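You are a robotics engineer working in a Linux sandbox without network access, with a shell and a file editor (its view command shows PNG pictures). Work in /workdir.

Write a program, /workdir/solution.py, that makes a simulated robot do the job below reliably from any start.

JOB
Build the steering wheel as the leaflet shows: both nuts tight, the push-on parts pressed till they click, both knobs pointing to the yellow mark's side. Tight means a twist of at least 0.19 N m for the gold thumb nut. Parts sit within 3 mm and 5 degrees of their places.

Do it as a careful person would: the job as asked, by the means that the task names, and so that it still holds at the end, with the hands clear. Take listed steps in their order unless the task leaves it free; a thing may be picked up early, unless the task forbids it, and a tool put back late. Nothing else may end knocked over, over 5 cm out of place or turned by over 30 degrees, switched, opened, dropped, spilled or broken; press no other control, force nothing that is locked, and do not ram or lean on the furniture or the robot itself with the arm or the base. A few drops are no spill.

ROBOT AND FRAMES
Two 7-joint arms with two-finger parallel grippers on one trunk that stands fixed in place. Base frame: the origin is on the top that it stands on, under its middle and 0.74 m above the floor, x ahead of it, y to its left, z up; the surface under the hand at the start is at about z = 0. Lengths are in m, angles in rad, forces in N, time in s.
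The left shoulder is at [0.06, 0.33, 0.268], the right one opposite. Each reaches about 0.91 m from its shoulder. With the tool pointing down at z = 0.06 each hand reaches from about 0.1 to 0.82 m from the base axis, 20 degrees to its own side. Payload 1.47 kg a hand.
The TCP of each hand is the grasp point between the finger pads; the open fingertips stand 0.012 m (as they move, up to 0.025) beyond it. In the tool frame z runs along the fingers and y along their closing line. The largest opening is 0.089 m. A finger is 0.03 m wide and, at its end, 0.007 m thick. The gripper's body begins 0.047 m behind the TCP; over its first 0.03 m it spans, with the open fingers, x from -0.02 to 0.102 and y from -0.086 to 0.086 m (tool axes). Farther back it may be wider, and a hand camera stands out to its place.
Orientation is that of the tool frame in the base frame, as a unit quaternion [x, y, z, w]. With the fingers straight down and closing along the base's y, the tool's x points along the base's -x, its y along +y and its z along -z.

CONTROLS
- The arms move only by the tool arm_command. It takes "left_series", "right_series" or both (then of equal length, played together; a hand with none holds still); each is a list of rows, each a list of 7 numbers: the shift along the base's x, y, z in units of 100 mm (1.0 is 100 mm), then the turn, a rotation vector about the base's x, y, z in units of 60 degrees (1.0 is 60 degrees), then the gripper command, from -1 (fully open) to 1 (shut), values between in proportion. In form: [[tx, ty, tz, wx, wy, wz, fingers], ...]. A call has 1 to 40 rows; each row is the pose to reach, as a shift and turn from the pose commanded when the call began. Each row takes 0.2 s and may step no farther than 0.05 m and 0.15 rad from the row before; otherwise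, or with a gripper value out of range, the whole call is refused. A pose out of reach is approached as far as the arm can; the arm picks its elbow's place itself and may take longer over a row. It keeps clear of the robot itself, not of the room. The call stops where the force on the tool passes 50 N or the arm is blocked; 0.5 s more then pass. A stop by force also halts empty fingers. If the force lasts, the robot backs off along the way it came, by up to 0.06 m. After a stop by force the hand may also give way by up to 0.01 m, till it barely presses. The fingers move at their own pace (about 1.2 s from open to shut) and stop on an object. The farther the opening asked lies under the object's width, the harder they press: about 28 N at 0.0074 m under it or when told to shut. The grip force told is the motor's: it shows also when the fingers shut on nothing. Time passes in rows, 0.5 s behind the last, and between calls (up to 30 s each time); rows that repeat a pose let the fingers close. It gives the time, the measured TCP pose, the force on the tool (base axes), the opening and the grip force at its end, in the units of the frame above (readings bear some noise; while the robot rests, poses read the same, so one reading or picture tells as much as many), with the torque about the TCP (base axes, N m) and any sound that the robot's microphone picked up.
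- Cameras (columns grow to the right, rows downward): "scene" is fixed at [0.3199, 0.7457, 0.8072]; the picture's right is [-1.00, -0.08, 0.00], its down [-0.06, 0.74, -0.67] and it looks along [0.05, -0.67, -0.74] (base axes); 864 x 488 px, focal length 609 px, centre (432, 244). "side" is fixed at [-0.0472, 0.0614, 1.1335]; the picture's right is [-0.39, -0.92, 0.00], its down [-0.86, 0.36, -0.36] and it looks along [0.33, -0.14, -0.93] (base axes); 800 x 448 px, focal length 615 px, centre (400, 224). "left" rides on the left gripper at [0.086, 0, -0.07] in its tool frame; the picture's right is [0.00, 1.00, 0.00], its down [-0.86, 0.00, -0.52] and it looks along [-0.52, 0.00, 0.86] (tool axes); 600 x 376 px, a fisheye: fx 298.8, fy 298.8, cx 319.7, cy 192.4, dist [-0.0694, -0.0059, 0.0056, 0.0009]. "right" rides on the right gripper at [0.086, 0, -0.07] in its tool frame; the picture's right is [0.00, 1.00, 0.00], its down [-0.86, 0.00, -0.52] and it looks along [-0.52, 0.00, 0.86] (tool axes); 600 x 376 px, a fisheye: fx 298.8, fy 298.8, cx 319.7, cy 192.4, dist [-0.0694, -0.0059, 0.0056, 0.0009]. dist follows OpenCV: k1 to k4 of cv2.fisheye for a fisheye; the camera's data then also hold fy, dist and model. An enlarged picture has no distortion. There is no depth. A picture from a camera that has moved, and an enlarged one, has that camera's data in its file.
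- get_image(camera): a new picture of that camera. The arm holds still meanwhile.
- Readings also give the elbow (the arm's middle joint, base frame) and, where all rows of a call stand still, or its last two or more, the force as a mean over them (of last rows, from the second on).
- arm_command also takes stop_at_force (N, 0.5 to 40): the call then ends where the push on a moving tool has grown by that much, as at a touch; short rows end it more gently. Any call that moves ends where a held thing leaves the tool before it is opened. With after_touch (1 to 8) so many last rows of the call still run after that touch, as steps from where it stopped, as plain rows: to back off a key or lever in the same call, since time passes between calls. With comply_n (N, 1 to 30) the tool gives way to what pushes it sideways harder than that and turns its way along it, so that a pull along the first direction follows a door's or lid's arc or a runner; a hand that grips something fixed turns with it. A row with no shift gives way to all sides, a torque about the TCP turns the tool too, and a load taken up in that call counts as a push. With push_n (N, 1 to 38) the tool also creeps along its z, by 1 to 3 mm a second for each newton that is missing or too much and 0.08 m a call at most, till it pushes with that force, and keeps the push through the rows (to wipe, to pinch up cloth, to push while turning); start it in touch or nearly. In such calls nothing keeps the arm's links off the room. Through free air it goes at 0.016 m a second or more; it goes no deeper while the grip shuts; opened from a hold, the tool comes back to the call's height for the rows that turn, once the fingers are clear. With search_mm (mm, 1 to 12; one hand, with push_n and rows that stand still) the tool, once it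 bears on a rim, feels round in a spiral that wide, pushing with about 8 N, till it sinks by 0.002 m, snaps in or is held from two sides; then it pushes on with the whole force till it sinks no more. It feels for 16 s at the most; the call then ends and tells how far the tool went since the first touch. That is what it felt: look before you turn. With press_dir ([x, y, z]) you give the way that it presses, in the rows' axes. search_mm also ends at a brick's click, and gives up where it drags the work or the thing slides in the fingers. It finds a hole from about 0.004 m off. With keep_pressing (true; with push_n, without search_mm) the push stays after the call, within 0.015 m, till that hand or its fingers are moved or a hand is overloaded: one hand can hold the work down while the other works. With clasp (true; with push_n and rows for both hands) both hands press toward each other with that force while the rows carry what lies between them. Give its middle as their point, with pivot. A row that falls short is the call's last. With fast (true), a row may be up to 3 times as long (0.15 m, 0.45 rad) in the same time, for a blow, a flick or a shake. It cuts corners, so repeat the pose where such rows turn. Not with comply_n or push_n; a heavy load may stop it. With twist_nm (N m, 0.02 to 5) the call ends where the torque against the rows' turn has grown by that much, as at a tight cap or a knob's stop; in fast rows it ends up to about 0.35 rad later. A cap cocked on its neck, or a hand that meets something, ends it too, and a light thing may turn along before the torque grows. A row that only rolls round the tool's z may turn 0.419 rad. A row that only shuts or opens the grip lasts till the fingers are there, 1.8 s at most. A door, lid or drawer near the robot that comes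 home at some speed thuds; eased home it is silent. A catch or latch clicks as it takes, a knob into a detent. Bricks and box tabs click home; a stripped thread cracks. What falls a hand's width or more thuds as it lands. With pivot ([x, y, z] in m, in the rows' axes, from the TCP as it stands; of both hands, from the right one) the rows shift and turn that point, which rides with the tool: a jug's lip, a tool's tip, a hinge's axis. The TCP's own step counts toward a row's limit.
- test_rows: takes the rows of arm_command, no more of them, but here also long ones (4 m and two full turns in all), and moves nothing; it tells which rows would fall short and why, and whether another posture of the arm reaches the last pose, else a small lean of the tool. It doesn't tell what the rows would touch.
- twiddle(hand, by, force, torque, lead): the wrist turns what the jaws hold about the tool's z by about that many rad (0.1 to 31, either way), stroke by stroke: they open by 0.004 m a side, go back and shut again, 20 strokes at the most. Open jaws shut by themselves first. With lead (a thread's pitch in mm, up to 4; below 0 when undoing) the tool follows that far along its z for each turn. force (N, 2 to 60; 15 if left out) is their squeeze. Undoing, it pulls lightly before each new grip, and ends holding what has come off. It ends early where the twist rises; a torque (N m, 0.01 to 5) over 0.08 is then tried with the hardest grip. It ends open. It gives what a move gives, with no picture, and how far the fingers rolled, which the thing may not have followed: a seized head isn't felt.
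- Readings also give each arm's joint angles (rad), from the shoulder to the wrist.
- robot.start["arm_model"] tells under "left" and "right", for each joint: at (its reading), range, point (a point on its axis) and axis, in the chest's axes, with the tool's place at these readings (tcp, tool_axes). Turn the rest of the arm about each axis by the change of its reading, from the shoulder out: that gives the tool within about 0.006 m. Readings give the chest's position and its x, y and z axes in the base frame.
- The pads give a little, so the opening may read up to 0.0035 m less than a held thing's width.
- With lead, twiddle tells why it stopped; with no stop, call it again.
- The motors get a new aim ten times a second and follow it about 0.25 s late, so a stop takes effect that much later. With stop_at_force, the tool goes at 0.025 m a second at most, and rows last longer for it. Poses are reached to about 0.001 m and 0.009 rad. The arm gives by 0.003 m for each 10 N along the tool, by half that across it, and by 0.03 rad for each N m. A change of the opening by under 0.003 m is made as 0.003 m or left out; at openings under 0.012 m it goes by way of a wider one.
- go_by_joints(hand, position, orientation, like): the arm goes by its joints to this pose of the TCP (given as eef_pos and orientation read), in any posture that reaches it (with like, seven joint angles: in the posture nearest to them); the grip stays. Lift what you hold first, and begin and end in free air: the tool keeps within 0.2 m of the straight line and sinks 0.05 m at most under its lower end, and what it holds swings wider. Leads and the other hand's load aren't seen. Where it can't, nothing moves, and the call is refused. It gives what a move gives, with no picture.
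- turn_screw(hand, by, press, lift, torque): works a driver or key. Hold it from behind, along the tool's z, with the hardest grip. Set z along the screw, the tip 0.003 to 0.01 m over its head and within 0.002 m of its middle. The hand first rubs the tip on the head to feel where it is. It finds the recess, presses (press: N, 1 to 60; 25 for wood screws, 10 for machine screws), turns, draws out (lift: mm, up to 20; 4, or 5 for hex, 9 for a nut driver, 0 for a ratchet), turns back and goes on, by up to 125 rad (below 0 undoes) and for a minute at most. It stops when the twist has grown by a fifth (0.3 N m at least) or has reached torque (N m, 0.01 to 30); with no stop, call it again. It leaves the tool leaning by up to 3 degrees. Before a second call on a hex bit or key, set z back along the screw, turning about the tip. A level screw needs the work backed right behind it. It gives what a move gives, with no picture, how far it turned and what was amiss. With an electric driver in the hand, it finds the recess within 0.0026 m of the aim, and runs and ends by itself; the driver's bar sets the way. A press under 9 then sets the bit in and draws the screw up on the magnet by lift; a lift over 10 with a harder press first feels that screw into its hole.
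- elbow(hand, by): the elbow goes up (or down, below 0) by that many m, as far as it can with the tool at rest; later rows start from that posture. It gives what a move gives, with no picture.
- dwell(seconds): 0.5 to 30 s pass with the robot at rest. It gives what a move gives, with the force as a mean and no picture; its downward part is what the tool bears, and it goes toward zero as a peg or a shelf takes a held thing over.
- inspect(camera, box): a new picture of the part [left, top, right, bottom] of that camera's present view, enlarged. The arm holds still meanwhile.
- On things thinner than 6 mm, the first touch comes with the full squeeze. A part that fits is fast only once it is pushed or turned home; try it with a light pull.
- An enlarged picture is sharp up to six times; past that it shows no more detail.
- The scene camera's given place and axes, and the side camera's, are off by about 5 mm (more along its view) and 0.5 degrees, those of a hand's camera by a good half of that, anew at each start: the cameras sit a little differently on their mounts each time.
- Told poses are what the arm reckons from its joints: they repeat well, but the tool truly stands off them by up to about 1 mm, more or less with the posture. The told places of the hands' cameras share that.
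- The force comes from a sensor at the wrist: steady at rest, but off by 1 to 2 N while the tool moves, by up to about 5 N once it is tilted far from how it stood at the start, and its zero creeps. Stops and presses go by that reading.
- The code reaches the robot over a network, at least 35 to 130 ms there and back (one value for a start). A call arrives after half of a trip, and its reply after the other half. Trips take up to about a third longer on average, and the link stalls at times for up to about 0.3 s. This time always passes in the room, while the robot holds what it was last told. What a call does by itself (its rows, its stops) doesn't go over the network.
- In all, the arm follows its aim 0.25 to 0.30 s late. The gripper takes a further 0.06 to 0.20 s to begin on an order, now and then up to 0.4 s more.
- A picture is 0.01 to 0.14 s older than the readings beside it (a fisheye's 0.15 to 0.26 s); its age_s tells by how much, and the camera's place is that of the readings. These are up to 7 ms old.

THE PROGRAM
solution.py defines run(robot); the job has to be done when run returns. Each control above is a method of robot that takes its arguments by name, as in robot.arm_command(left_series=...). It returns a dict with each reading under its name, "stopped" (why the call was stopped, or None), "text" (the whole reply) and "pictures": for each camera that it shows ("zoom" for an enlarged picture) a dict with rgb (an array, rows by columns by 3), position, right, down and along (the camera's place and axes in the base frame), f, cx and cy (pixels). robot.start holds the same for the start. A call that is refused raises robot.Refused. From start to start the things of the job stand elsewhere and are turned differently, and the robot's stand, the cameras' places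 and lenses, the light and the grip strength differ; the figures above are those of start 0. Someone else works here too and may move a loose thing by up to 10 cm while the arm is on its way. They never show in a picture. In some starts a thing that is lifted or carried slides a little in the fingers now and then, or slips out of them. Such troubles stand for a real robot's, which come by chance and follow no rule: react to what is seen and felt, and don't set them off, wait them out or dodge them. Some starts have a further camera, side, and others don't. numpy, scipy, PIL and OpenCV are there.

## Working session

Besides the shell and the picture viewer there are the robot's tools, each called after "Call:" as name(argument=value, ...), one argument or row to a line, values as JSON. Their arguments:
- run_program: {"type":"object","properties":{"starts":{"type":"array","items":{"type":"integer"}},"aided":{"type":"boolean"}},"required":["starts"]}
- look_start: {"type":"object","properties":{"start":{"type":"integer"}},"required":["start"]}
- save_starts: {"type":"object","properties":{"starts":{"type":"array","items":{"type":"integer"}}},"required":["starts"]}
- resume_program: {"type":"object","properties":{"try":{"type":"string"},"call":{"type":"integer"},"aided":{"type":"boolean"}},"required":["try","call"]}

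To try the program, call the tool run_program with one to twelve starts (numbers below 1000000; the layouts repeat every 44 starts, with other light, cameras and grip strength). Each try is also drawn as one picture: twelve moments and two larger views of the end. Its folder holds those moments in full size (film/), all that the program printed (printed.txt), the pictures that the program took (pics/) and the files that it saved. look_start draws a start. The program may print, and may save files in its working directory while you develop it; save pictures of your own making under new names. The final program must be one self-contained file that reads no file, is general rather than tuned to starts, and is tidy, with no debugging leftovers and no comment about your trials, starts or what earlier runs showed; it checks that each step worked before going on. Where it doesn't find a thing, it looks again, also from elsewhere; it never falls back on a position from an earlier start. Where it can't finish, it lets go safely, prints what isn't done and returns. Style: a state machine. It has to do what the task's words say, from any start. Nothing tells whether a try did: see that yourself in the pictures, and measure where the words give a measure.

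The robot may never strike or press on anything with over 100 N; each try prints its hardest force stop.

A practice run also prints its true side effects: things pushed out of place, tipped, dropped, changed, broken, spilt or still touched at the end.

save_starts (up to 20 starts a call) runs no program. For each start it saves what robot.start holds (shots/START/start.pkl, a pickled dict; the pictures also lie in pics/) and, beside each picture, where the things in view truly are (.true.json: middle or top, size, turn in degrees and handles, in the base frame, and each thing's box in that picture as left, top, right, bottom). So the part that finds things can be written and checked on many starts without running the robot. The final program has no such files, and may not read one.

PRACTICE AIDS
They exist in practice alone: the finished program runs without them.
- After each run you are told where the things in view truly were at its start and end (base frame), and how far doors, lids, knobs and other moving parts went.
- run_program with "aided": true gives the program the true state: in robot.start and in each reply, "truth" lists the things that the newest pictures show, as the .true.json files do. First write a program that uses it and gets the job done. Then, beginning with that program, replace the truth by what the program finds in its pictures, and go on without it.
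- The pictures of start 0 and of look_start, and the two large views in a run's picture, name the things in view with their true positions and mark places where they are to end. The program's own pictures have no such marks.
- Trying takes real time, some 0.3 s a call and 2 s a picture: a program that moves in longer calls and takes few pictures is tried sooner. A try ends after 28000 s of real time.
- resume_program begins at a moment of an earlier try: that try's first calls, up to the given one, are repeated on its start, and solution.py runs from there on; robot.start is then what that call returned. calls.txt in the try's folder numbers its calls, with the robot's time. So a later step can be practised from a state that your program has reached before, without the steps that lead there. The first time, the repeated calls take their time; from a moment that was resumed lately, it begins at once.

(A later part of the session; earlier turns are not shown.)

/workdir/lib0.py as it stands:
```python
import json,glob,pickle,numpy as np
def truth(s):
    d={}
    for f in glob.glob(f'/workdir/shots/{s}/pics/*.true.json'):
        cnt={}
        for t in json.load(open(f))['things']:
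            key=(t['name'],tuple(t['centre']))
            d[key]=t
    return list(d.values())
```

```bash
cd /workdir; cat src/50_arm.py src/55_world.py
```

```text
# ---------------------------------------------------------------- the arms

WIDEST = 0.0888
ROW_TURN = 0.14
BRISK, CAREFUL, GENTLE, CREEP = 0.045, 0.03, 0.012, 0.002


class Dropped(Exception):
    """The held part has left the fingers."""


class Blocked(Exception):
    """A move met something, fell short or has no free way."""


class Chain:
    """An arm's kinematics. Postures are sought with the elbow up, in the upright plane through the shoulder."""

    def __init__(self, start, side, tool):
        model, chest = start['arm_model'][side], np.array(start['chest axes'])
        self.zero, self.limits, self.tool = np.array(model['at']), np.array(model['range']), tool
        self.axes = np.array([unit(axis) for axis in np.array(model['axis']) @ chest])
        self.points = np.array(model['point']) @ chest + start['chest position']
        self.shoulder = self.points[0]

    def frames(self, joints):
        """The tool's pose, and each joint's axis and a point on it."""
        turning, shift, axes, points = np.eye(3), np.zeros(3), [], []
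        for axis, point, angle in zip(self.axes, self.points, joints - self.zero):
            axes.append(turning @ axis)
            points.append(turning @ point + shift)
            turning = turning @ rot(axis * angle)
            shift = points[-1] - turning @ point
        return make_pose(shift, turning) @ self.tool, np.array(axes), np.array(points)

    def solve(self, pose, seed=None):
        """The joint angles for a pose, near the seed if there is one; None where they don't keep within the limits."""
        wrist = pose[:3, 3] - 0.25 * pose[:3, 2] - self.shoulder
        if norm(wrist) > 0.75:
            return None
        roll = wrap(tool_angles(pose)[0] - heading(wrist) - np.pi) * np.sign(self.axes[6, 2])
        joints = np.array([heading(wrist) * np.sign(self.axes[0, 2]), 0, 0, 2, 0, 1.2, roll] if seed is None else seed)
        free = [0, 1, 3, 4, 5, 6]
        for _ in range(25):
            tool, axes, points = self.frames(joints)
            error = np.concatenate([(pose - tool)[:3, 3], 0.3 * cv2.Rodrigues(pose[:3, :3] @ tool[:3, :3].T)[0][:, 0]])
            if norm(error) < 1e-4:
                joints[6] = wrap(joints[6])
                return joints if self.leeway(joints) > 0 else None
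            slopes = np.hstack([np.cross(axes, tool[:3, 3] - points), 0.3 * axes])[free].T
            step = np.linalg.solve(slopes.T @ slopes + 1e-4 * np.eye(6), slopes.T @ error)
            joints[free] += step * min(1, 0.6 / abs(step).max())
        return None

    def leeway(self, joints):
        """How far the joints are from their limits and from the stretched arm, less a margin."""
        room = np.minimum(joints - self.limits[:, 0], self.limits[:, 1] - joints) - (0.2, 0.1, 0, 0.02, 0.2, 0.1, 0.1)
        return min(room.min(), joints[3] - 0.72)

    def balls(self, joints, whole=False):
        """Balls round the wrist and the forearm; if whole, round the upper arm and the hand too."""
        tool, axes, points = self.frames(joints)
        wrist, flange, back = points[4], points[6], -tool[:3, 2]
        forearm = axes[4] * np.sign(axes[4] @ (points[3] - wrist))
        balls = [(*(wrist + forearm * run), 0.055) for run in np.arange(0, 0.35, 0.055)]
        balls += [(*(flange + back * run), 0.048) for run in (0.03, 0.07, 0.11)]
        if whole:
            balls += [(*point, 0.065) for point in np.linspace(points[1], points[3], 5)]
            balls += [(*apply(tool, point), 0.075) for point in ((0, 0.02, -0.04), (0, -0.02, -0.04), (0.05, 0, -0.1))]
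        return np.array(balls)


class Arm:
    """One arm with its gripper and camera. Both arms share the robot's latest readings."""

    def __init__(self, robot, readings, side):
        self.robot, self.readings, self.side = robot, readings, side
        self.aim, self.opening = self.pose, self.gap
        self.chain = Chain(robot.start, side, self.pose)
        self.lens = View(robot.start['pictures'][side], blockers=[self.hand]).carried(inverse(self.pose))
        self.eye_error, self.table_hue, self.load = np.zeros(3), None, None

    @property
    def pose(self):
        axes = Rotation.from_quat(self.readings[f'{self.side}_orientation']).as_matrix()
        return make_pose(self.readings[f'{self.side}_eef_pos'], axes)

    @property
    def gap(self):
        return self.readings[f'{self.side}_finger_gap']

    @property
    def joints(self):
        return np.array(self.readings[f'{self.side}_joint angles'])

    @property
    def hand(self):
        return Body(hand_model(self.gap), self.pose)

    @property
    def held(self):
        """The load, which is kept in the tool frame, as it stands in the base frame."""
        return self.load.at(self.pose @ self.load.pose)

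    def call(self, control, **arguments):
        reply = getattr(self.robot, control)(**arguments)
        self.readings.update(reply)
        return reply

    def rows(self, poses):
        fingers = np.clip(1 - 2 * self.opening / WIDEST, -1, 1)
        rows = [(*(pose - self.aim)[:3, 3] * 10, *rotvec(pose[:3, :3] @ self.aim[:3, :3].T) / (60 * DEG), fingers)
                for pose in poses]
        return {f'{self.side}_series': np.array(rows).tolist()}

    def reaches(self, poses):
        return 'every row is in reach' in self.robot.test_rows(**self.rows(poses))['text']

    def conclude(self, reply, goal, by_feel=False):
        """Takes stock after a move. Unless it went by feel, it has to have arrived."""
        miss = max(norm((self.pose - goal)[:3, 3]), 0.1 * angle_between(self.pose, goal))
        self.aim = self.pose if reply['stopped'] or miss > 2 * MM else goal
        if self.load and (self.gap < 6 * MM or 'left the tool' in (reply['stopped'] or '')):
            raise Dropped
        if not by_feel and (reply['stopped'] or miss > 14 * MM):
            raise Blocked

    def command(self, poses, **feel):
        reply = self.call('arm_command', **self.rows(poses), **feel)
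        self.conclude(reply, self.pose if 'push_n' in feel else poses[-1], bool(feel))
        return reply

    def follow(self, poses, step=BRISK, settle=0, **feel):
        """Goes through the poses along straight lines, in rows no longer than step."""
        rows, last = [], self.aim
        for pose in poses:
            count = int(max(norm((pose - last)[:3, 3]) / step, angle_between(last, pose) / ROW_TURN)) + 1
            rows += [between(last, pose, (row + 1) / count) for row in range(count)]
            last = pose
        rows += [last] * settle
        while True:
            count = len(list(itertools.takewhile(lambda row: angle_between(self.aim, row) < 3, rows[:40])))
            reply, rows = self.command(rows[:count], **feel), rows[count:]
            if not rows or reply['stopped']:
                return reply

    def move(self, pose, step=BRISK, settle=0):
        self.follow([pose], step, settle)

    def rise(self, height, step=CAREFUL, settle=0):
        self.move(moved(self.aim, Z * height), step, settle)

    def touch(self, pose, force=3, step=CREEP):
        """Goes toward the pose until it meets something; tells whether it did."""
        return bool(self.follow([pose], step, stop_at_force=force)['stopped'])

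    def push(self, force, **feel):
        return self.command([self.aim] * 3, push_n=force, press_dir=[0, 0, -1], **feel)

    def grip(self, opening):
        if abs(opening - self.opening) > 1 * MM:
            self.opening = opening
            self.command([self.aim])

    def release(self, spare=6 * MM):
        self.load = None
        self.grip(min(self.gap + spare, WIDEST))

    def swing(self, pose, joints):
        """Goes to the pose by the joints, ending in this posture."""
        reply = self.call('go_by_joints', hand=self.side, position=pose[:3, 3].tolist(), like=joints.tolist(),
                          orientation=Rotation.from_matrix(pose[:3, :3]).as_quat().tolist())
        self.conclude(reply, pose)

    def twiddle(self, **arguments):
        self.load = None
        reply = self.call('twiddle', hand=self.side, **arguments)
        self.aim, self.opening = self.pose, self.gap
        return reply

    def view(self, picture):
        return View(picture, self.pose[:3, :3] @ self.eye_error, [self.hand], self.table_hue)

    def look(self):
        return self.view(self.robot.get_image(camera=self.side)['pictures'][self.side])

    def zoom(self, point, radius):
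        """An enlarged picture of what lies within the radius round the point."""
        lens = self.lens.carried(self.pose)
        half = int(np.clip(radius * lens.scale(point), 50, lens.size.min() // 2))
        middle = np.clip(lens.project(point), half, lens.size - half).astype(int)
        box = [*(middle - half).tolist(), *(middle + half).tolist()]
        return self.view(self.robot.inspect(camera=self.side, box=box)['pictures']['zoom'])

    def calibrate(self):
        """Measures how the camera really sits on its mount, from where it shows the open fingers."""
        self.grip(0.055)
        self.command([self.aim] * 2)
        view = self.zoom(apply(self.pose, Z * 0.008), 0.07)
        view.blockers = []
        match = fit(view, self.hand, doubts(4, 4, 0.01, 0.01), 5 * MM, axes=self.pose[:3, :3])
        if match.holds(0.4, 0.2):
            self.eye_error -= apply(inverse(self.pose), match.body.pose[:3, 3])


# ---------------------------------------------------------------- what is known of the room

@dataclass(eq=False)
class Part:
    kind: Kind
    body: Body = None           # None while it isn't known where it lies
    seat: tuple = None          # set once it is fast on the wheel
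    failed: list = field(default_factory=list)      # grasps that didn't work, as poses of the tool


@functools.lru_cache(maxsize=None)
def hand_balls(millimetres):
    """The gripper's skin at an opening, as balls in the tool frame: bare at the fingers, padded behind them."""
    skin = hand_model(millimetres * MM).skin
    return np.c_[skin, np.where(skin[:, 2] > -0.03, 0, 4 * MM)]


def placed(balls, pose):
    return np.c_[apply(pose, balls[:, :3]), balls[:, 3]]


class World:
    def __init__(self):
        self.parts = [Part(kind) for kind in KINDS for _ in kind.seats]
        self.stand = Body(STAND, np.eye(4))
        self.wheel = self.leaflet = self.walls = self.extent = None
        self.bare = np.zeros(FLOOR.shape[:2], bool)

    def seat_pose(self, kind, seat, turn=0.0):
        return self.wheel.pose @ make_pose(np.array([*seat, kind.foot]) * MM, rot(Z * turn))

    def missing(self, kind):
        return [part for part in self.parts if part.kind is kind and not part.body and not part.seat]

    def assembly(self):
        mounted = [Body(part.kind.model, self.seat_pose(part.kind, part.seat)) for part in self.parts if part.seat]
        return [self.wheel, *mounted] if self.wheel else []

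    def bodies(self, without=None):
        """All that is known to stand on the table."""
        loose = [part.body for part in self.parts if part.body and part is not without]
        return [*self.assembly(), *loose, self.stand] + [self.leaflet] * bool(self.leaflet)

    def obstacles(self, without=None):
        return self.bodies(without) + [self.walls] * bool(self.walls)

    def add_table(self, bare):
        """Widens the known table top, which lies square to the wheel. Walls may stand behind it and near its ends."""
        self.bare |= bare
        if self.wheel:
            frame = at_height(self.wheel.pose, 0)
            cells = apply(inverse(frame), np.c_[FLOOR[self.bare], np.zeros(self.bare.sum())])
            low, high = np.percentile(cells[:, :2], [0.1, 99.9], axis=0)
            self.extent = (inverse(frame), low, high)
            left, right, back = (low[0] - 0.13) / MM, (high[0] + 0.13) / MM, high[1] / MM
            self.walls = Body(Model(block(None, 0, back + 200, 3000, 400, 0, 2000),
                                    *[block(None, x, 0, 400, 3000, 0, 2000) for x in (left - 200, right + 200)]), frame)

    def on_table(self, points, margin=0.0):
        frame, low, high = self.extent
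        local = apply(frame, points)[..., :2]
        return ((local > low + margin) & (local < high - margin)).all(-1)
```

```bash
cd /workdir; cat src/60_planner.py; cat t_plan.py; cat t_draw.py; cat dev.py; cat t_leads.py
```

```text
# ---------------------------------------------------------------- planning

HOVER = 0.09                # a hand looks at a part from this far above its grasp
PAD = 14.8 * MM             # half a finger's width
LEAST_ROOM = 1 * MM
IDLE_COST = 4               # of moving a tipped part without turning it


@dataclass
class Grasp:
    """How one arm takes a part, and where it lets go of it: on its seat, or on a free spot of the table."""
    arm: Arm
    grip: np.ndarray        # the tool in the part's frame
    opening: float
    goal: np.ndarray        # the tool where it lets go
    turn: float             # the part's turn on its seat; None on the table
    cost: float


def grip_pose(pinch, closing, swing, slide, depth):
    """The tool in the part's frame, swung about its closing line, with the fingertips at depth past the pinch."""
    axes = tool_axes(closing - np.pi / 2, swing)
    return make_pose(np.array(pinch.middle) * MM + axes @ (slide, 0, depth - fingertip(pinch.width * MM)), axes)


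def closings(part):
    """The headings, in the part's frame, of the closing lines that can be used on it as it lies."""
    pinch, up = part.kind.pinch, part.body.pose[2, :3]
    if pinch.closing is None and abs(up[2]) > 0.95:
        return np.arange(0, FULL, 15 * DEG)
    first = heading(up) + np.pi / 2 if pinch.closing is None else pinch.closing
    return np.array([first, first + HALF])


def fit_pad(kind, closing, swing, floors):
    """The slide and depth at which swung fingers cover most of the pinch, and how deep it then lies inside the pads.
    A floor is a direction in the part's frame in which the table will lie, with the room to leave above it."""
    pinch, axes = kind.pinch, tool_axes(closing - np.pi / 2, swing)
    middle, level = np.array(pinch.middle) * MM, tool_axes(closing - np.pi / 2)
    slides, depths = np.arange(-12, 13, 2) * MM, np.full(13, 8 * MM)
    for down, room in floors:
        floor = middle[2] - (pinch.ledge + 2) * MM if pinch.ledge else ((kind.model.corners - middle) @ down).max() - room
        across, sideways, along = down @ axes
        corner = slides * across + PAD * abs(across) + (pinch.width / 2 + 14) * MM * abs(sideways)
        depths = np.minimum(depths, (floor - corner) / along)
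    grid = np.linspace(-MM, MM, 7)
    patch = np.array([(u * pinch.patch[0], 0, v * pinch.patch[1]) for u in grid for v in grid]) @ level.T @ axes
    inside = np.minimum(PAD - abs(patch[:, 0] - slides[:, None]), depths[:, None] - patch[:, 2])
    best = (np.clip(inside, 0, 5 * MM).mean(1) - 1e-3 * abs(slides)).argmax()
    return slides[best], depths[best], inside[best].max()


def endings(kind, level, lies):
    """The tilts about the closing line at which a part that lies at this tilt may be let go, each with a cost.
    It need not be turned all the way to its next rest, for it falls onto that by itself."""
    if abs(lies) < 40 * DEG:
        return [(0, 0.0)]
    across, height = np.ptp(kind.model.corners @ level, axis=0)[::2]
    if abs(lies) < 135 * DEG:
        short = np.sign(lies) * 0.5 * np.arctan2(across, height)
        return [(0, 0.0), (0.3, short / 2), (0.7, short), (IDLE_COST, np.sign(lies) * np.pi / 2)]
    short = 0.5 * np.arctan2(height, across)
    return [(cost, side * (np.pi / 2 + share * short)) for side in (-1, 1)
            for cost, share in ((0, 0), (0.3, 1), (0.9, 1.6))] + [(IDLE_COST, np.pi)]


def leaning_grips(part):
    """The ways to take a part and lay it down again: the cost, the grip, the tool's last lean and the part's last tilt."""
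    kind, down, options = part.kind, -part.body.pose[2, :3], []
    for closing in closings(part):
        level = tool_axes(closing - np.pi / 2)
        if abs(down @ level[:, 1]) > 0.6:
            continue
        lies = np.arctan2(down @ level[:, 0], down @ level[:, 2])
        for extra, ends in endings(kind, level, lies):
            floors = [(down, 2 * MM), (tool_axes(closing - np.pi / 2, ends)[:, 2], -1 * MM)]
            turn = wrap(lies - ends)
            for lean in (np.arange(-35, 61, 5) if abs(turn) > 40 * DEG else np.arange(-30, 61, 15)) * DEG:
                if -36 * DEG < lean + turn < 61 * DEG:
                    slide, depth, bite = fit_pad(kind, closing, lies + lean, floors)
                    cost = extra + 300 * max(7 * MM - bite, 0) + 0.5 * max(abs(lean), abs(lean + turn))
                    if bite > 2.5 * MM:
                        options.append((cost, grip_pose(kind.pinch, closing, lies + lean, slide, depth), lean + turn, ends))
    return sorted(options, key=lambda option: option[0])


def crowding(room):
    return 2 * (1 - np.clip(room / AMPLE, 0, 1)) ** 3


@dataclass
class Station:
    """A pose that a hand can come straight down to: its cost, the opening to come with and the joints above it."""
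    cost: float
    opening: float
    joints: np.ndarray


class Planner:
    def __init__(self, world, arms):
        self.world, self.arms = world, arms

    def other(self, arm):
        return self.arms[1 - self.arms.index(arm)]

    @staticmethod
    def arm_body(arm, joints):
        balls = arm.chain.balls(joints, whole=True) / MM
        return Body(Model(*[block(None, x, y, 2 * r, 2 * r, z - r, z + r, r) for x, y, z, r in balls]), np.eye(4))

    def parking(self, arm):
        """Where an idle arm waits: drawn in, and swung outward as far as the room allows."""
        for swing in np.sign(arm.chain.shoulder[1]) * np.array([60, 45, 30, 15, 0]) * DEG:
            pose = at_height(make_pose(arm.chain.shoulder + rot(Z * swing) @ X * 0.25, tool_axes(swing + HALF)), 0.3)
            if self.world.walls and self.world.walls.distance(pose[:3, 3]) > 0.14:
                break
        return pose

    def surroundings(self, part):
        """For each arm, all that it must keep clear of while it handles the part."""
        parked = {arm: self.arm_body(arm, arm.chain.solve(self.parking(arm))) for arm in self.arms}
        return {arm: self.world.obstacles(part) + [parked[self.other(arm)]] for arm in self.arms}

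    # Single poses

    @staticmethod
    def station(arm, pose, openings, obstacles):
        low = arm.chain.solve(pose)
        if low is None:
            return None
        near, rated = [body for body in obstacles if body.distance(pose[:3, 3]) < 0.25], []
        for opening in openings:
            balls = placed(hand_balls(round(opening / MM)), pose)
            room = min(AMPLE, (balls[:, 2] - balls[:, 3])[balls[:, 3] > 0].min())
            for height, body in itertools.product((0, 0.03, 0.06, HOVER), near):
                if room >= LEAST_ROOM and (not height or body.model.span > 0.1):
                    room = min(room, body.clearance(balls[::3 if height else 1] + (0, 0, height, 0)))
            if room >= LEAST_ROOM:
                rated.append((crowding(room) + 40 * (openings[0] - opening), opening))
            if room > 6 * MM:
                break
        high = arm.chain.solve(moved(pose, Z * HOVER), low) if rated else None
        if high is None or abs(high - low).max() > 1:
            return None
        limb = np.vstack([arm.chain.balls(low), arm.chain.balls(high)])
        room = min(body.clearance(limb) for body in obstacles if body.model.span > 0.1)
        strain = max(0, 0.4 - min(arm.chain.leeway(low), arm.chain.leeway(high)))
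        strain += max(0, max(abs(low[6]), abs(high[6])) - 2.4)
        return Station(min(rated)[0] + crowding(room) + 2 * strain, min(rated)[1], high) if room >= LEAST_ROOM else None

    def pickup(self, arm, part, grip, obstacles):
        pose = part.body.pose @ grip
        found = self.station(arm, pose, (part.kind.pinch.width + np.array([16, 10, 6])) * MM, obstacles)
        if found:
            found.cost += 1.5 * sum(apart(pose, tried) < 0.03 and angle_between(pose, tried) < 25 * DEG
                                    for tried in part.failed)
        return found

    # Whole moves

    def mounting(self, part, seat, obstacles, arms):
        """The best way to take the part as it lies and set it on its seat with the tool upright, or None."""
        kind, pinch, best = part.kind, part.kind.pinch, None
        if part.body.tilt > 40 * DEG:
            return None
        slides = [0, -8 * MM, 8 * MM] if kind.fastening == 'press' else [0]
        styles = [(100 * abs(slide) + 0.5 * rank, slide, tip, arm)
                  for slide in slides for rank, tip in enumerate(pinch.tips) for arm in arms]
        styles = [(extra + sum(norm(point[:2] - arm.chain.shoulder[:2]) for point in (part.body.middle, self.world.wheel.middle)),
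                   slide, tip, arm) for extra, slide, tip, arm in styles]
        for extra, slide, tip, arm in sorted(styles, key=lambda style: style[0]):
            if best and best.cost < extra + 0.6:
                break
            arrivals = {}
            for closing in closings(part):
                grip = grip_pose(pinch, closing, 0, slide, (pinch.middle[2] - tip) * MM)
                start = self.pickup(arm, part, grip, obstacles[arm])
                turns = np.arange(0, FULL, kind.period) if kind.period else np.arange(0, FULL, 30 * DEG) - closing
                for turn in turns if start else ():
                    key, goal = round((closing + turn) / DEG) % 360, self.world.seat_pose(kind, seat, turn) @ grip
                    if key not in arrivals:
                        arrivals[key] = self.station(arm, goal, [(pinch.width + 5) * MM], obstacles[arm])
                    end = arrivals[key]
                    cost = end and extra + start.cost + end.cost + 0.1 * abs(end.joints - start.joints).max()
                    if end and (not best or cost < best.cost):
                        best = Grasp(arm, grip, start.opening, goal, turn, cost)
        return best

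    def shifting(self, part, seat, obstacles):
        """A way to lay the part down elsewhere, or nearer to upright, so that it can be taken better; or None."""
        starts = []
        for (cost, grip, lean, tilt), arm in itertools.product(leaning_grips(part), self.arms):
            if len(starts) > 5 and cost > min(start[0] for start in starts):
                break
            start = self.pickup(arm, part, grip, obstacles[arm])
            if start:
                cost += start.cost + norm(part.body.middle[:2] - arm.chain.shoulder[:2])
                starts.append((cost, arm, grip, start.opening, lean, tilt))
        for cost, arm, grip, opening, lean, tilt in sorted(starts, key=lambda start: start[0])[:12]:
            for body in self.landings(arm, part, grip, lean, obstacles[arm]):
                goal = body.pose @ grip
                axes = tool_axes(tool_angles(goal)[0], lean + wrap(tilt, np.pi / 2)) @ grip[:3, :3].T
                fallen = Part(part.kind, body.at(part.kind.model.resting(axes, body.middle * (1, 1, 0))))
                if self.workable(fallen, seat, obstacles, arm):
                    return Grasp(arm, grip, opening, goal, None, cost)
        return None

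    def workable(self, part, seat, obstacles, arm):
        """Whether the arm could mount the part as it lies or, if it is tipped, turn it."""
        if part.body.tilt < 40 * DEG:
            return self.mounting(part, seat, obstacles, [arm]) is not None
        starts = (self.pickup(arm, part, grip, obstacles[arm]) for cost, grip, _, _ in leaning_grips(part) if cost < IDLE_COST)
        return any(start and start.cost < 1.5 for start in starts)

    def landings(self, arm, part, grip, lean, obstacles):
        """The part as it would stand on free spots of the table, held at this lean; the handiest first."""
        model, yaw = part.kind.model, tool_angles(part.body.pose @ grip)[0]
        points = np.pad(FLOOR[::10, ::10].reshape(-1, 2), ((0, 0), (0, 1)))
        reach = norm(points[:, :2] - arm.chain.shoulder[:2])
        points = points[(reach > 0.27) & (reach < 0.56) & self.world.on_table(points, 0.07 + model.span)]
        room = np.min([body.distance(points + Z * 0.01) for body in obstacles], 0) - model.span
        costs = np.where(room > 0.02, norm(points - part.body.middle) + 6 * np.maximum(0.08 - room, 0), np.inf)
        for _ in range(6):
            if costs.min(initial=np.inf) == np.inf:
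                return
            spot, choices = points[costs.argmin()], []
            costs[norm(points - spot) < 0.06] = np.inf
            for turn in np.arange(-HALF, HALF, 30 * DEG):
                body = Body(model, model.resting(tool_axes(yaw + turn, lean) @ grip[:3, :3].T, spot))
                found = self.station(arm, body.pose @ grip, [(part.kind.pinch.width + 12) * MM], obstacles)
                if found:
                    choices.append((found.cost + 0.15 * abs(turn), body))
            yield from (body for _, body in sorted(choices, key=lambda choice: choice[0])[:3])

    def best(self, part, seat):
        obstacles = self.surroundings(part)
        direct = self.mounting(part, seat, obstacles, self.arms)
        return direct if direct and direct.cost < 5 else self.shifting(part, seat, obstacles) or direct

    # Ways through the air

    def in_transit(self, arm, part):
        """The hand and its load as balls in the tool frame, and all that they must keep clear of."""
        balls, idle = hand_balls(round(arm.gap / MM))[::3], self.other(arm)
        if arm.load:
            skin = apply(arm.load.pose, arm.load.model.skin)
            balls = np.vstack([balls, np.pad(skin[::1 + len(skin) // 300], ((0, 0), (0, 1)))])
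        return balls, self.world.obstacles(part) + [self.arm_body(idle, idle.joints)]

    @staticmethod
    def is_free(arm, joints, balls, obstacles, lift=0.0):
        tool = arm.chain.frames(joints)[0]
        hand, limb = placed(balls, tool) + (0, 0, lift, 0), arm.chain.balls(joints) + (0, 0, lift, 0)
        return hand[:, 2].min() > 0.02 and all(
            body.clearance(hand) > 8 * MM and (body.model.span < 0.1 or body.clearance(limb) > 0)
            for body in obstacles if body.model.span > 0.1 or norm(body.middle - tool[:3, 3]) < 0.3)

    @staticmethod
    def sweep(first, last):
        """The postures between two, close enough together to check the way by."""
        return np.linspace(first, last, int(abs((last - first) * (2, 2, 1, 2, 1, 1, 1)).max() / 0.1) + 3)[1:-1]

    @staticmethod
    def drawn_in(arm, pose):
        """A pose on the way to or from this one, at an easy reach and with the tool upright."""
        outward = (pose[:3, 3] - arm.chain.shoulder) * (1, 1, 0)
        yaw = heading(outward) + HALF + np.clip(wrap(tool_angles(pose)[0] - heading(outward) - HALF), -2.4, 2.4)
        return at_height(make_pose(arm.chain.shoulder + 0.3 * unit(outward), tool_axes(yaw)), max(pose[2, 3], 0.16))

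    def route(self, arm, goal, part=None):
        """The stops, as poses with their postures, between which the arm can swing from over its place to over the goal."""
        balls, obstacles = self.in_transit(arm, part)
        for detours, height in itertools.product(((), (0,), (1,), (0, 1)), (0, 0.14, 0.19, 0.26, 0.36)):
            ends = [at_height(pose, max(pose[2, 3], height)) for pose in (arm.aim, goal)]
            poses = [ends[0], *[self.drawn_in(arm, ends[end]) for end in detours], ends[1]]
            joints = [arm.joints if height <= arm.aim[2, 3] else arm.chain.solve(poses[0], arm.joints)]
            joints += [arm.chain.solve(pose) for pose in poses[1:]]
            if all(posture is not None for posture in joints) and all(
                    self.is_free(arm, posture, balls, obstacles)
                    for leg in zip(joints, joints[1:]) for posture in self.sweep(*leg)):
                return list(zip(poses, joints))
        raise Blocked

    def low_route(self, arm, goal, part):
        """Poses that carry a load to the goal no higher than is needed; None where it takes a swing of the joints."""
        balls, obstacles = self.in_transit(arm, part)
        ends = [arm.chain.solve(arm.aim, arm.joints), arm.chain.solve(goal)]
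        if ends[0] is None or ends[1] is None or max(abs(ends[0][4]), abs(ends[1][4])) > 0.3:
            return None
        poses, heights = [arm.aim], [0]
        for joints in self.sweep(*ends):
            poses.append(arm.chain.frames(joints)[0])
            levels = np.arange(min(arm.aim[2, 3], goal[2, 3]), 0.2, 0.012)
            heights.append(next((z for z in levels if self.is_free(arm, joints, balls, obstacles, z - poses[-1][2, 3])), None))
            if heights[-1] is None:
                return None
        poses, heights = poses + [goal], np.array(heights + [0])
        heights = np.max([heights, np.roll(heights, 1), np.roll(heights, -1)], 0)
        heights[[0, -1]] = np.maximum(heights[[0, -1]], (arm.aim[2, 3], goal[2, 3]))
        runs = np.cumsum([0] + [apart(*pair) + 0.03 * angle_between(*pair) for pair in zip(poses, poses[1:])])
        heights = (heights - 1.5 * abs(runs[:, None] - runs)).max(1)
        return [at_height(pose, height) for pose, height in zip(poses, heights)] + [goal]


from t_leads import *
class Fake:
    def __init__(s,st): s.start=st
def setup(s):
    st=load(f'shots/{s}/start.pkl'); T=truth(s); w=World(); w.wheel=twheel(T); w.leaflet=tleaf(T)
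    loc=apply(inverse(w.wheel.pose),np.dstack([FLOOR,FLOOR[...,0]*0])); w.add_table((abs(loc[...,0])<.65)&(abs(loc[...,1])<.415))
    for k in KINDS:
        for p,t in zip(w.missing(k),[t for t in T if NAMES[k.name] in t['name']]): p.body=tbody(t,k)
    rd=dict(st); r=Fake(st); arms=[Arm(r,rd,h) for h in('left','right')]
    return w,arms,Planner(w,arms)
def desc(g,p):
    P=p.body.pose@g.grip; y,l=tool_angles(P); y2,l2=tool_angles(g.goal)
    return f"{g.arm.side[0]} c{g.cost:.1f} op{(g.opening*1e3-p.kind.pinch.width)/2:.0f} d{norm(P[:2,3]-g.arm.chain.shoulder[:2]):.2f} lean {l/DEG:.0f}>{l2/DEG:.0f}"
if __name__=='__main__':
  for s in map(int,sys.argv[1:]):
    w,arms,pl=setup(s); t0=time.time(); out=[]
    for k in KINDS:
        for seat in k.seats:
            p=min([p for p in w.parts if p.kind is k and not p.seat],key=lambda p:apart(p.body.pose,w.seat_pose(k,seat)))
            for it in range(3):
                t1=time.time(); g=pl.best(p,seat); dt=time.time()-t1
                if not g: out.append(f'\n   NONE {k.name} {p.body.middle} {dt:.1f}s'); break
                if g.turn is not None:
                    if g.cost>3 or dt>6 or len(sys.argv)==2: out.append(f'\n   mount {k.name} {desc(g,p)} {dt:.1f}s')
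                    break
                out.append(f'\n   shift {k.name} {p.body.middle} {desc(g,p)} {dt:.1f}s')
                P=g.goal@inverse(g.grip); b=Body(k.model,P)
                if b.tilt<40*DEG: P=k.model.resting(rot(Z*heading(P[:3,0])),b.middle*(1,1,0))
                p.body=Body(k.model,P)
            p.seat=seat; p.body=None
    print(s,'%.0fs'%(time.time()-t0),*out,flush=True)
from t_plan import *
def top(w,c,half=0.2,px=440,extra=(),text=''):
    xs=np.linspace(half,-half,px//2); G=np.stack(np.meshgrid(c[0]+xs,c[1]+xs,indexing='ij'),-1); im=np.full(G.shape[:2]+(3,),(150,170,110),np.uint8)
    im[~w.on_table(np.dstack([G,G[...,0]*0]))]=(90,90,90)
    for z,col in((0.2,(250,220,220)),(0.1,(220,190,190)),(0.045,(160,120,120)),(0.001,(40,40,40))):
        P=np.dstack([G,G[...,0]*0+z])
        for b in w.obstacles():
            if b.distance(np.array([*c[:2],z]))<half*1.5: im[b.distance(P)<=0]=col if b.model.span>0.11 else (0,0,200)
    im=cv2.resize(im,(px,px),interpolation=cv2.INTER_NEAREST)
    for pts,col in extra:
        for p in pts: cv2.circle(im,(int((half-(p[1]-c[1]))/2/half*px),int((half-(p[0]-c[0]))/2/half*px)),1,col,-1)
    cv2.circle(im,(px//2,px//2),4,(0,255,255),-1); cv2.putText(im,text,(5,20),0,.6,(255,255,255),2); return im
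def upto(s,name,near=None):
    w,arms,pl=setup(s)
    for p in w.parts:
        if p.kind.name==name: break
        p.seat=[x for x in p.kind.seats if x not in [q.seat for q in w.parts if q.kind is p.kind]][0]; p.body=None
    p=min([p for p in w.parts if p.kind.name==name],key=lambda p:norm(p.body.middle[:2]-near) if near else 0)
    return w,arms,pl,p
CASES=[(3,'green cap',None),(6,'light bar',None),(11,'light bar',None),(11,'hand grip',(.5,.09)),(22,'hand grip',(.51,-.02)),(25,'display',None),(25,'hand grip',(.66,.43)),(21,'light bar',None),(32,'hand grip',(.44,-.01)),(19,'light bar',None),(15,'orange knob',None),(28,'circuit board',None)]
if __name__=='__main__':
    out=[]
    for s,n,near in CASES:
        w,arms,pl,p=upto(s,n,near); out.append(top(w,p.body.middle,text=f'{s} {n}'))
    mont('v/a.png',out,4)
import sys,glob,pickle,json,numpy as np,cv2
np.set_printoptions(suppress=True,linewidth=200,precision=2)
import types
S=types.ModuleType('sol'); sys.modules['sol']=S
exec(compile(''.join(open(f).read() for f in sorted(glob.glob('/workdir/src/[1-8]*.py'))),'sol','exec'),S.__dict__)
globals().update({k:v for k,v in S.__dict__.items() if not k.startswith('__')})
from mont import mont
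from lib0 import truth
def load(f): return pickle.load(open(f,'rb'))
def toolpose(p):
    h=p['hand']; st=p['state']; return make_pose(st[h+'_eef_pos'],Rotation.from_quat(st[h+'_orientation']).as_matrix())
def draw(view,bodies,others=(),k=1.5,crop=None,text=None):
    im=cv2.resize((255*(view.rgb[...,::-1].clip(0,255)/255)**.65).astype(np.uint8),None,fx=k,fy=k,interpolation=cv2.INTER_CUBIC)
    for b in bodies:
        e=outline(view,b,[o for o in others if o is not b])
        if not len(e.points): continue
        fin=max(0.7*MM*view.scale(b.pose[:3,3]),1.6); o,st=trace(view,e,fin)
        for x,oo,ss in zip(view.project(e.points),o,st): cv2.circle(im,tuple(int(v) for v in ((x+.5)*k-.5)*16),12,(0,255,0) if abs(oo)<0.6*fin and ss>0.36 else (0,0,255),-1,cv2.LINE_AA,4)
    if crop:
        c=view.project(bodies[0].pose[:3,3])*k; r=int(crop*view.scale(bodies[0].pose[:3,3])*k); im=cv2.resize(cv2.getRectSubPix(im,(2*r,2*r),(float(c[0]),float(c[1]))),(450,450))
    if text: cv2.putText(im,text,(4,16),0,0.5,(0,255,255),1,cv2.LINE_AA)
    return im
def bundle(views,make,par,pose,fixed=(),shifts=None,reaches=(3,2,1.2,.8,.7,.7),viewsig=.4,posesig=(20,20,.01,.01,.01,50),others=None,dsig=3):
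    """joint fit of model dimensions, pose, a shared camera offset (shifts = tool axes per view) and per-view offsets"""
    from scipy.optimize import least_squares
    names=[k for k in par if k not in fixed]; m=len(names); nv=len(views); x=np.r_[[par[k] for k in names],np.zeros(9+3*nv)]; x0=x.copy()
    def un(x):
        P=dict(par); P.update(zip(names,x[:m])); M=moved(pose,x[m:m+3]*MM,x[m+3:m+6]*MM)
        return make(type('o',(),P)),P,[moved(M,-(x[m+9+3*v:m+12+3*v]+(shifts[v]@x[m+6:m+9] if shifts else 0))*MM) for v in range(nv)],M
    for it,reach in enumerate(reaches):
        mod,P,Ms,M=un(x); rows=[]
        alt=[]
        for j in range(m):
            y=x.copy(); y[j]+=0.2; alt.append(un(y)[0])
        A=[];b=[];w=[]
        for v,(vw,Mv) in enumerate(zip(views,Ms)):
            sc=vw.scale(Mv[:3,3]); rad=max(reach*MM*sc,1.6)
            for si,so in enumerate(mod.solids):
                if so.look is None: continue
                one=Model(*[s if k==si else __import__('copy').copy(s) for k,s in enumerate(mod.solids)])
                for k,s in enumerate(one.solids):
                    if k!=si: s.look=None
                try: e=outline(vw,Body(one,Mv),others[v] if others else (),4)
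                except ValueError: continue
                if not len(e.points): continue
                o,st=trace(vw,e,rad); px=vw.project(e.points)
                sl=np.stack([((vw.project(e.points+1e-4*a)-px)*e.normals).sum(1)/1e-4 for a in np.eye(3)],1)*MM
                def sup(md): return (e.normals@vw.project(apply(Mv,md.solids[si].corners)).T).max(1)
                s0=sup(mod); J=np.zeros((len(o),len(x)))
                for j in range(m): J[:,j]=(sup(alt[j])-s0)/0.2
                J[:,m:m+3]=sl; J[:,m+3:m+6]=np.cross(e.points-Mv[:3,3],sl); J[:,m+9+3*v:m+12+3*v]=-sl
                if shifts: J[:,m+6:m+9]=-sl@shifts[v]
                A.append(J/rad); b.append(o/rad); w.append(np.clip(st-.2,0,1)*e.weights/(3*MM)*9)
        A=np.vstack(A); b=np.concatenate(b); w=np.concatenate(w)
        sig=np.r_[np.full(m,.01 if it==0 else 2),posesig,[dsig]*3,[viewsig]*3*nv]; u=np.zeros(len(x))
        for soft in(1,.6,.35,.35):
            ww=w/(1+((b-A@u)/soft)**2)**2; H=A.T*ww@A+np.diag(sig**-2.); u=np.linalg.solve(H,A.T@(ww*b)-(x-x0)/sig**2)
        x=x+u
    mod,P,Ms,M=un(x); sd=np.sqrt(np.diag(np.linalg.inv(H)))
    print(', '.join(f'{k}={P[k]:.2f}({s:.2f})' for k,s in zip(names,sd)))
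    print('  pose',M[:3,3]*1e3,rotvec(M[:3,:3])/DEG,'delta',x[m+6:m+9],'view sd',x[m+9:].reshape(-1,3).std(0))
    return mod,Ms,x[m+6:m+9]*MM
from dev import *
import time,collections
NAMES={'circuit board':'board','light bar':'light bar','display':'display','face plate':'face','thumb nut':'nut','orange knob':'orange','purple knob':'purple','red cap':'red button','yellow cap':'yellow','green cap':'green button','blue cap':'blue','hand grip':'grip'}
def wide(p):
    h=p['hand']; return View(p,blockers=[Body(hand_model(p['state'][h+'_finger_gap']),toolpose(p)),Body(STAND,np.eye(4))])
def tbody(t,k):
    ax=rot(Z*t['yaw']*DEG)@rot(X*t['tilt']*DEG); return Body(k.model,k.model.resting(ax,np.array([*t['centre'][:2],0])))
def twheel(T):
    t=[t for t in T if 'wheel' in t['name']][0]; R=rot(Z*t['yaw']*DEG); return Body(WHEEL,make_pose(np.array([*t['centre'][:2],0])-R@Y*0.002,R))
def tleaf(T):
    L=[t for t in T if 'leaflet' in t['name']]
    if not L: return None
    t=L[0]; R=rot(Z*t['yaw']*DEG); return Body(LEAFLET,make_pose(np.array([*t['centre'][:2],0])-R@Y*0.096,R@rot(X*LEAFLET_SLOPE)))
if __name__=='__main__':
  st=collections.defaultdict(list); fp=collections.defaultdict(list)
  for s in(0,3,7,9,10,19,21,23,25,28,31,32):
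    T=truth(s); W=twheel(T); Lf=tleaf(T)
    things=[(k,tbody(t,k)) for k in KINDS for t in T if NAMES[k.name] in t['name']]
    for f in sorted(glob.glob(f'runs/019_start{s}/s?[lr]*.pkl')):
        v=wide(load(f)); t0=time.time(); P=Plan(v); t1=time.time()
        L=P.leads((-.76,.19,.02),0.07,WHEEL.span,count=2); c=W.middle
        if v.shows(v.project(c),40): st['wheel'].append(([i for i,(sc,p) in enumerate(L) if norm((p-c)[:2])<0.09]+[9])[0])
        for k in KINDS:
            known=[W,Lf]+[b for kk,b in things if kk.model.span>k.model.span*1.3 ]
            L=P.leads(k.tint,k.blob*MM,k.model.span,known,6); mine=[b for kk,b in things if kk is k]
            for b in mine:
                c=b.middle; i=np.unravel_index(norm(FLOOR-c[:2]).argmin(),FLOOR.shape[:2])
                if not P.seen[i] or v.hidden(c[None],[W,Lf])[0]: continue
                hit=[(i,sc,norm((p-c)[:2])) for i,(sc,p) in enumerate(L) if norm((p-c)[:2])<max(.015,k.model.span*.7)]
                st[k.name].append(hit[0] if hit else (9,0,0))
                if not hit: print('miss',f,k.name,c,v.project(c))
            fp[k.name]+=[sc for sc,p in L if all(norm((p-b.middle)[:2])>kk.model.span+0.005 for kk,b in things)]
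  print(t1-t0,time.time()-t1,st.pop('wheel'))
  for k,v in st.items():
    v=np.array(v); ok=v[:,0]<9; print(k,len(v),'rank',np.bincount(v[:,0].astype(int)),'score',np.percentile(v[ok,1],[2,10,50]),'err',np.percentile(v[ok,2],[50,90,100])*1e3,'fp',len(fp[k]),np.percentile(fp[k]+[0],[50,90,100]))
```

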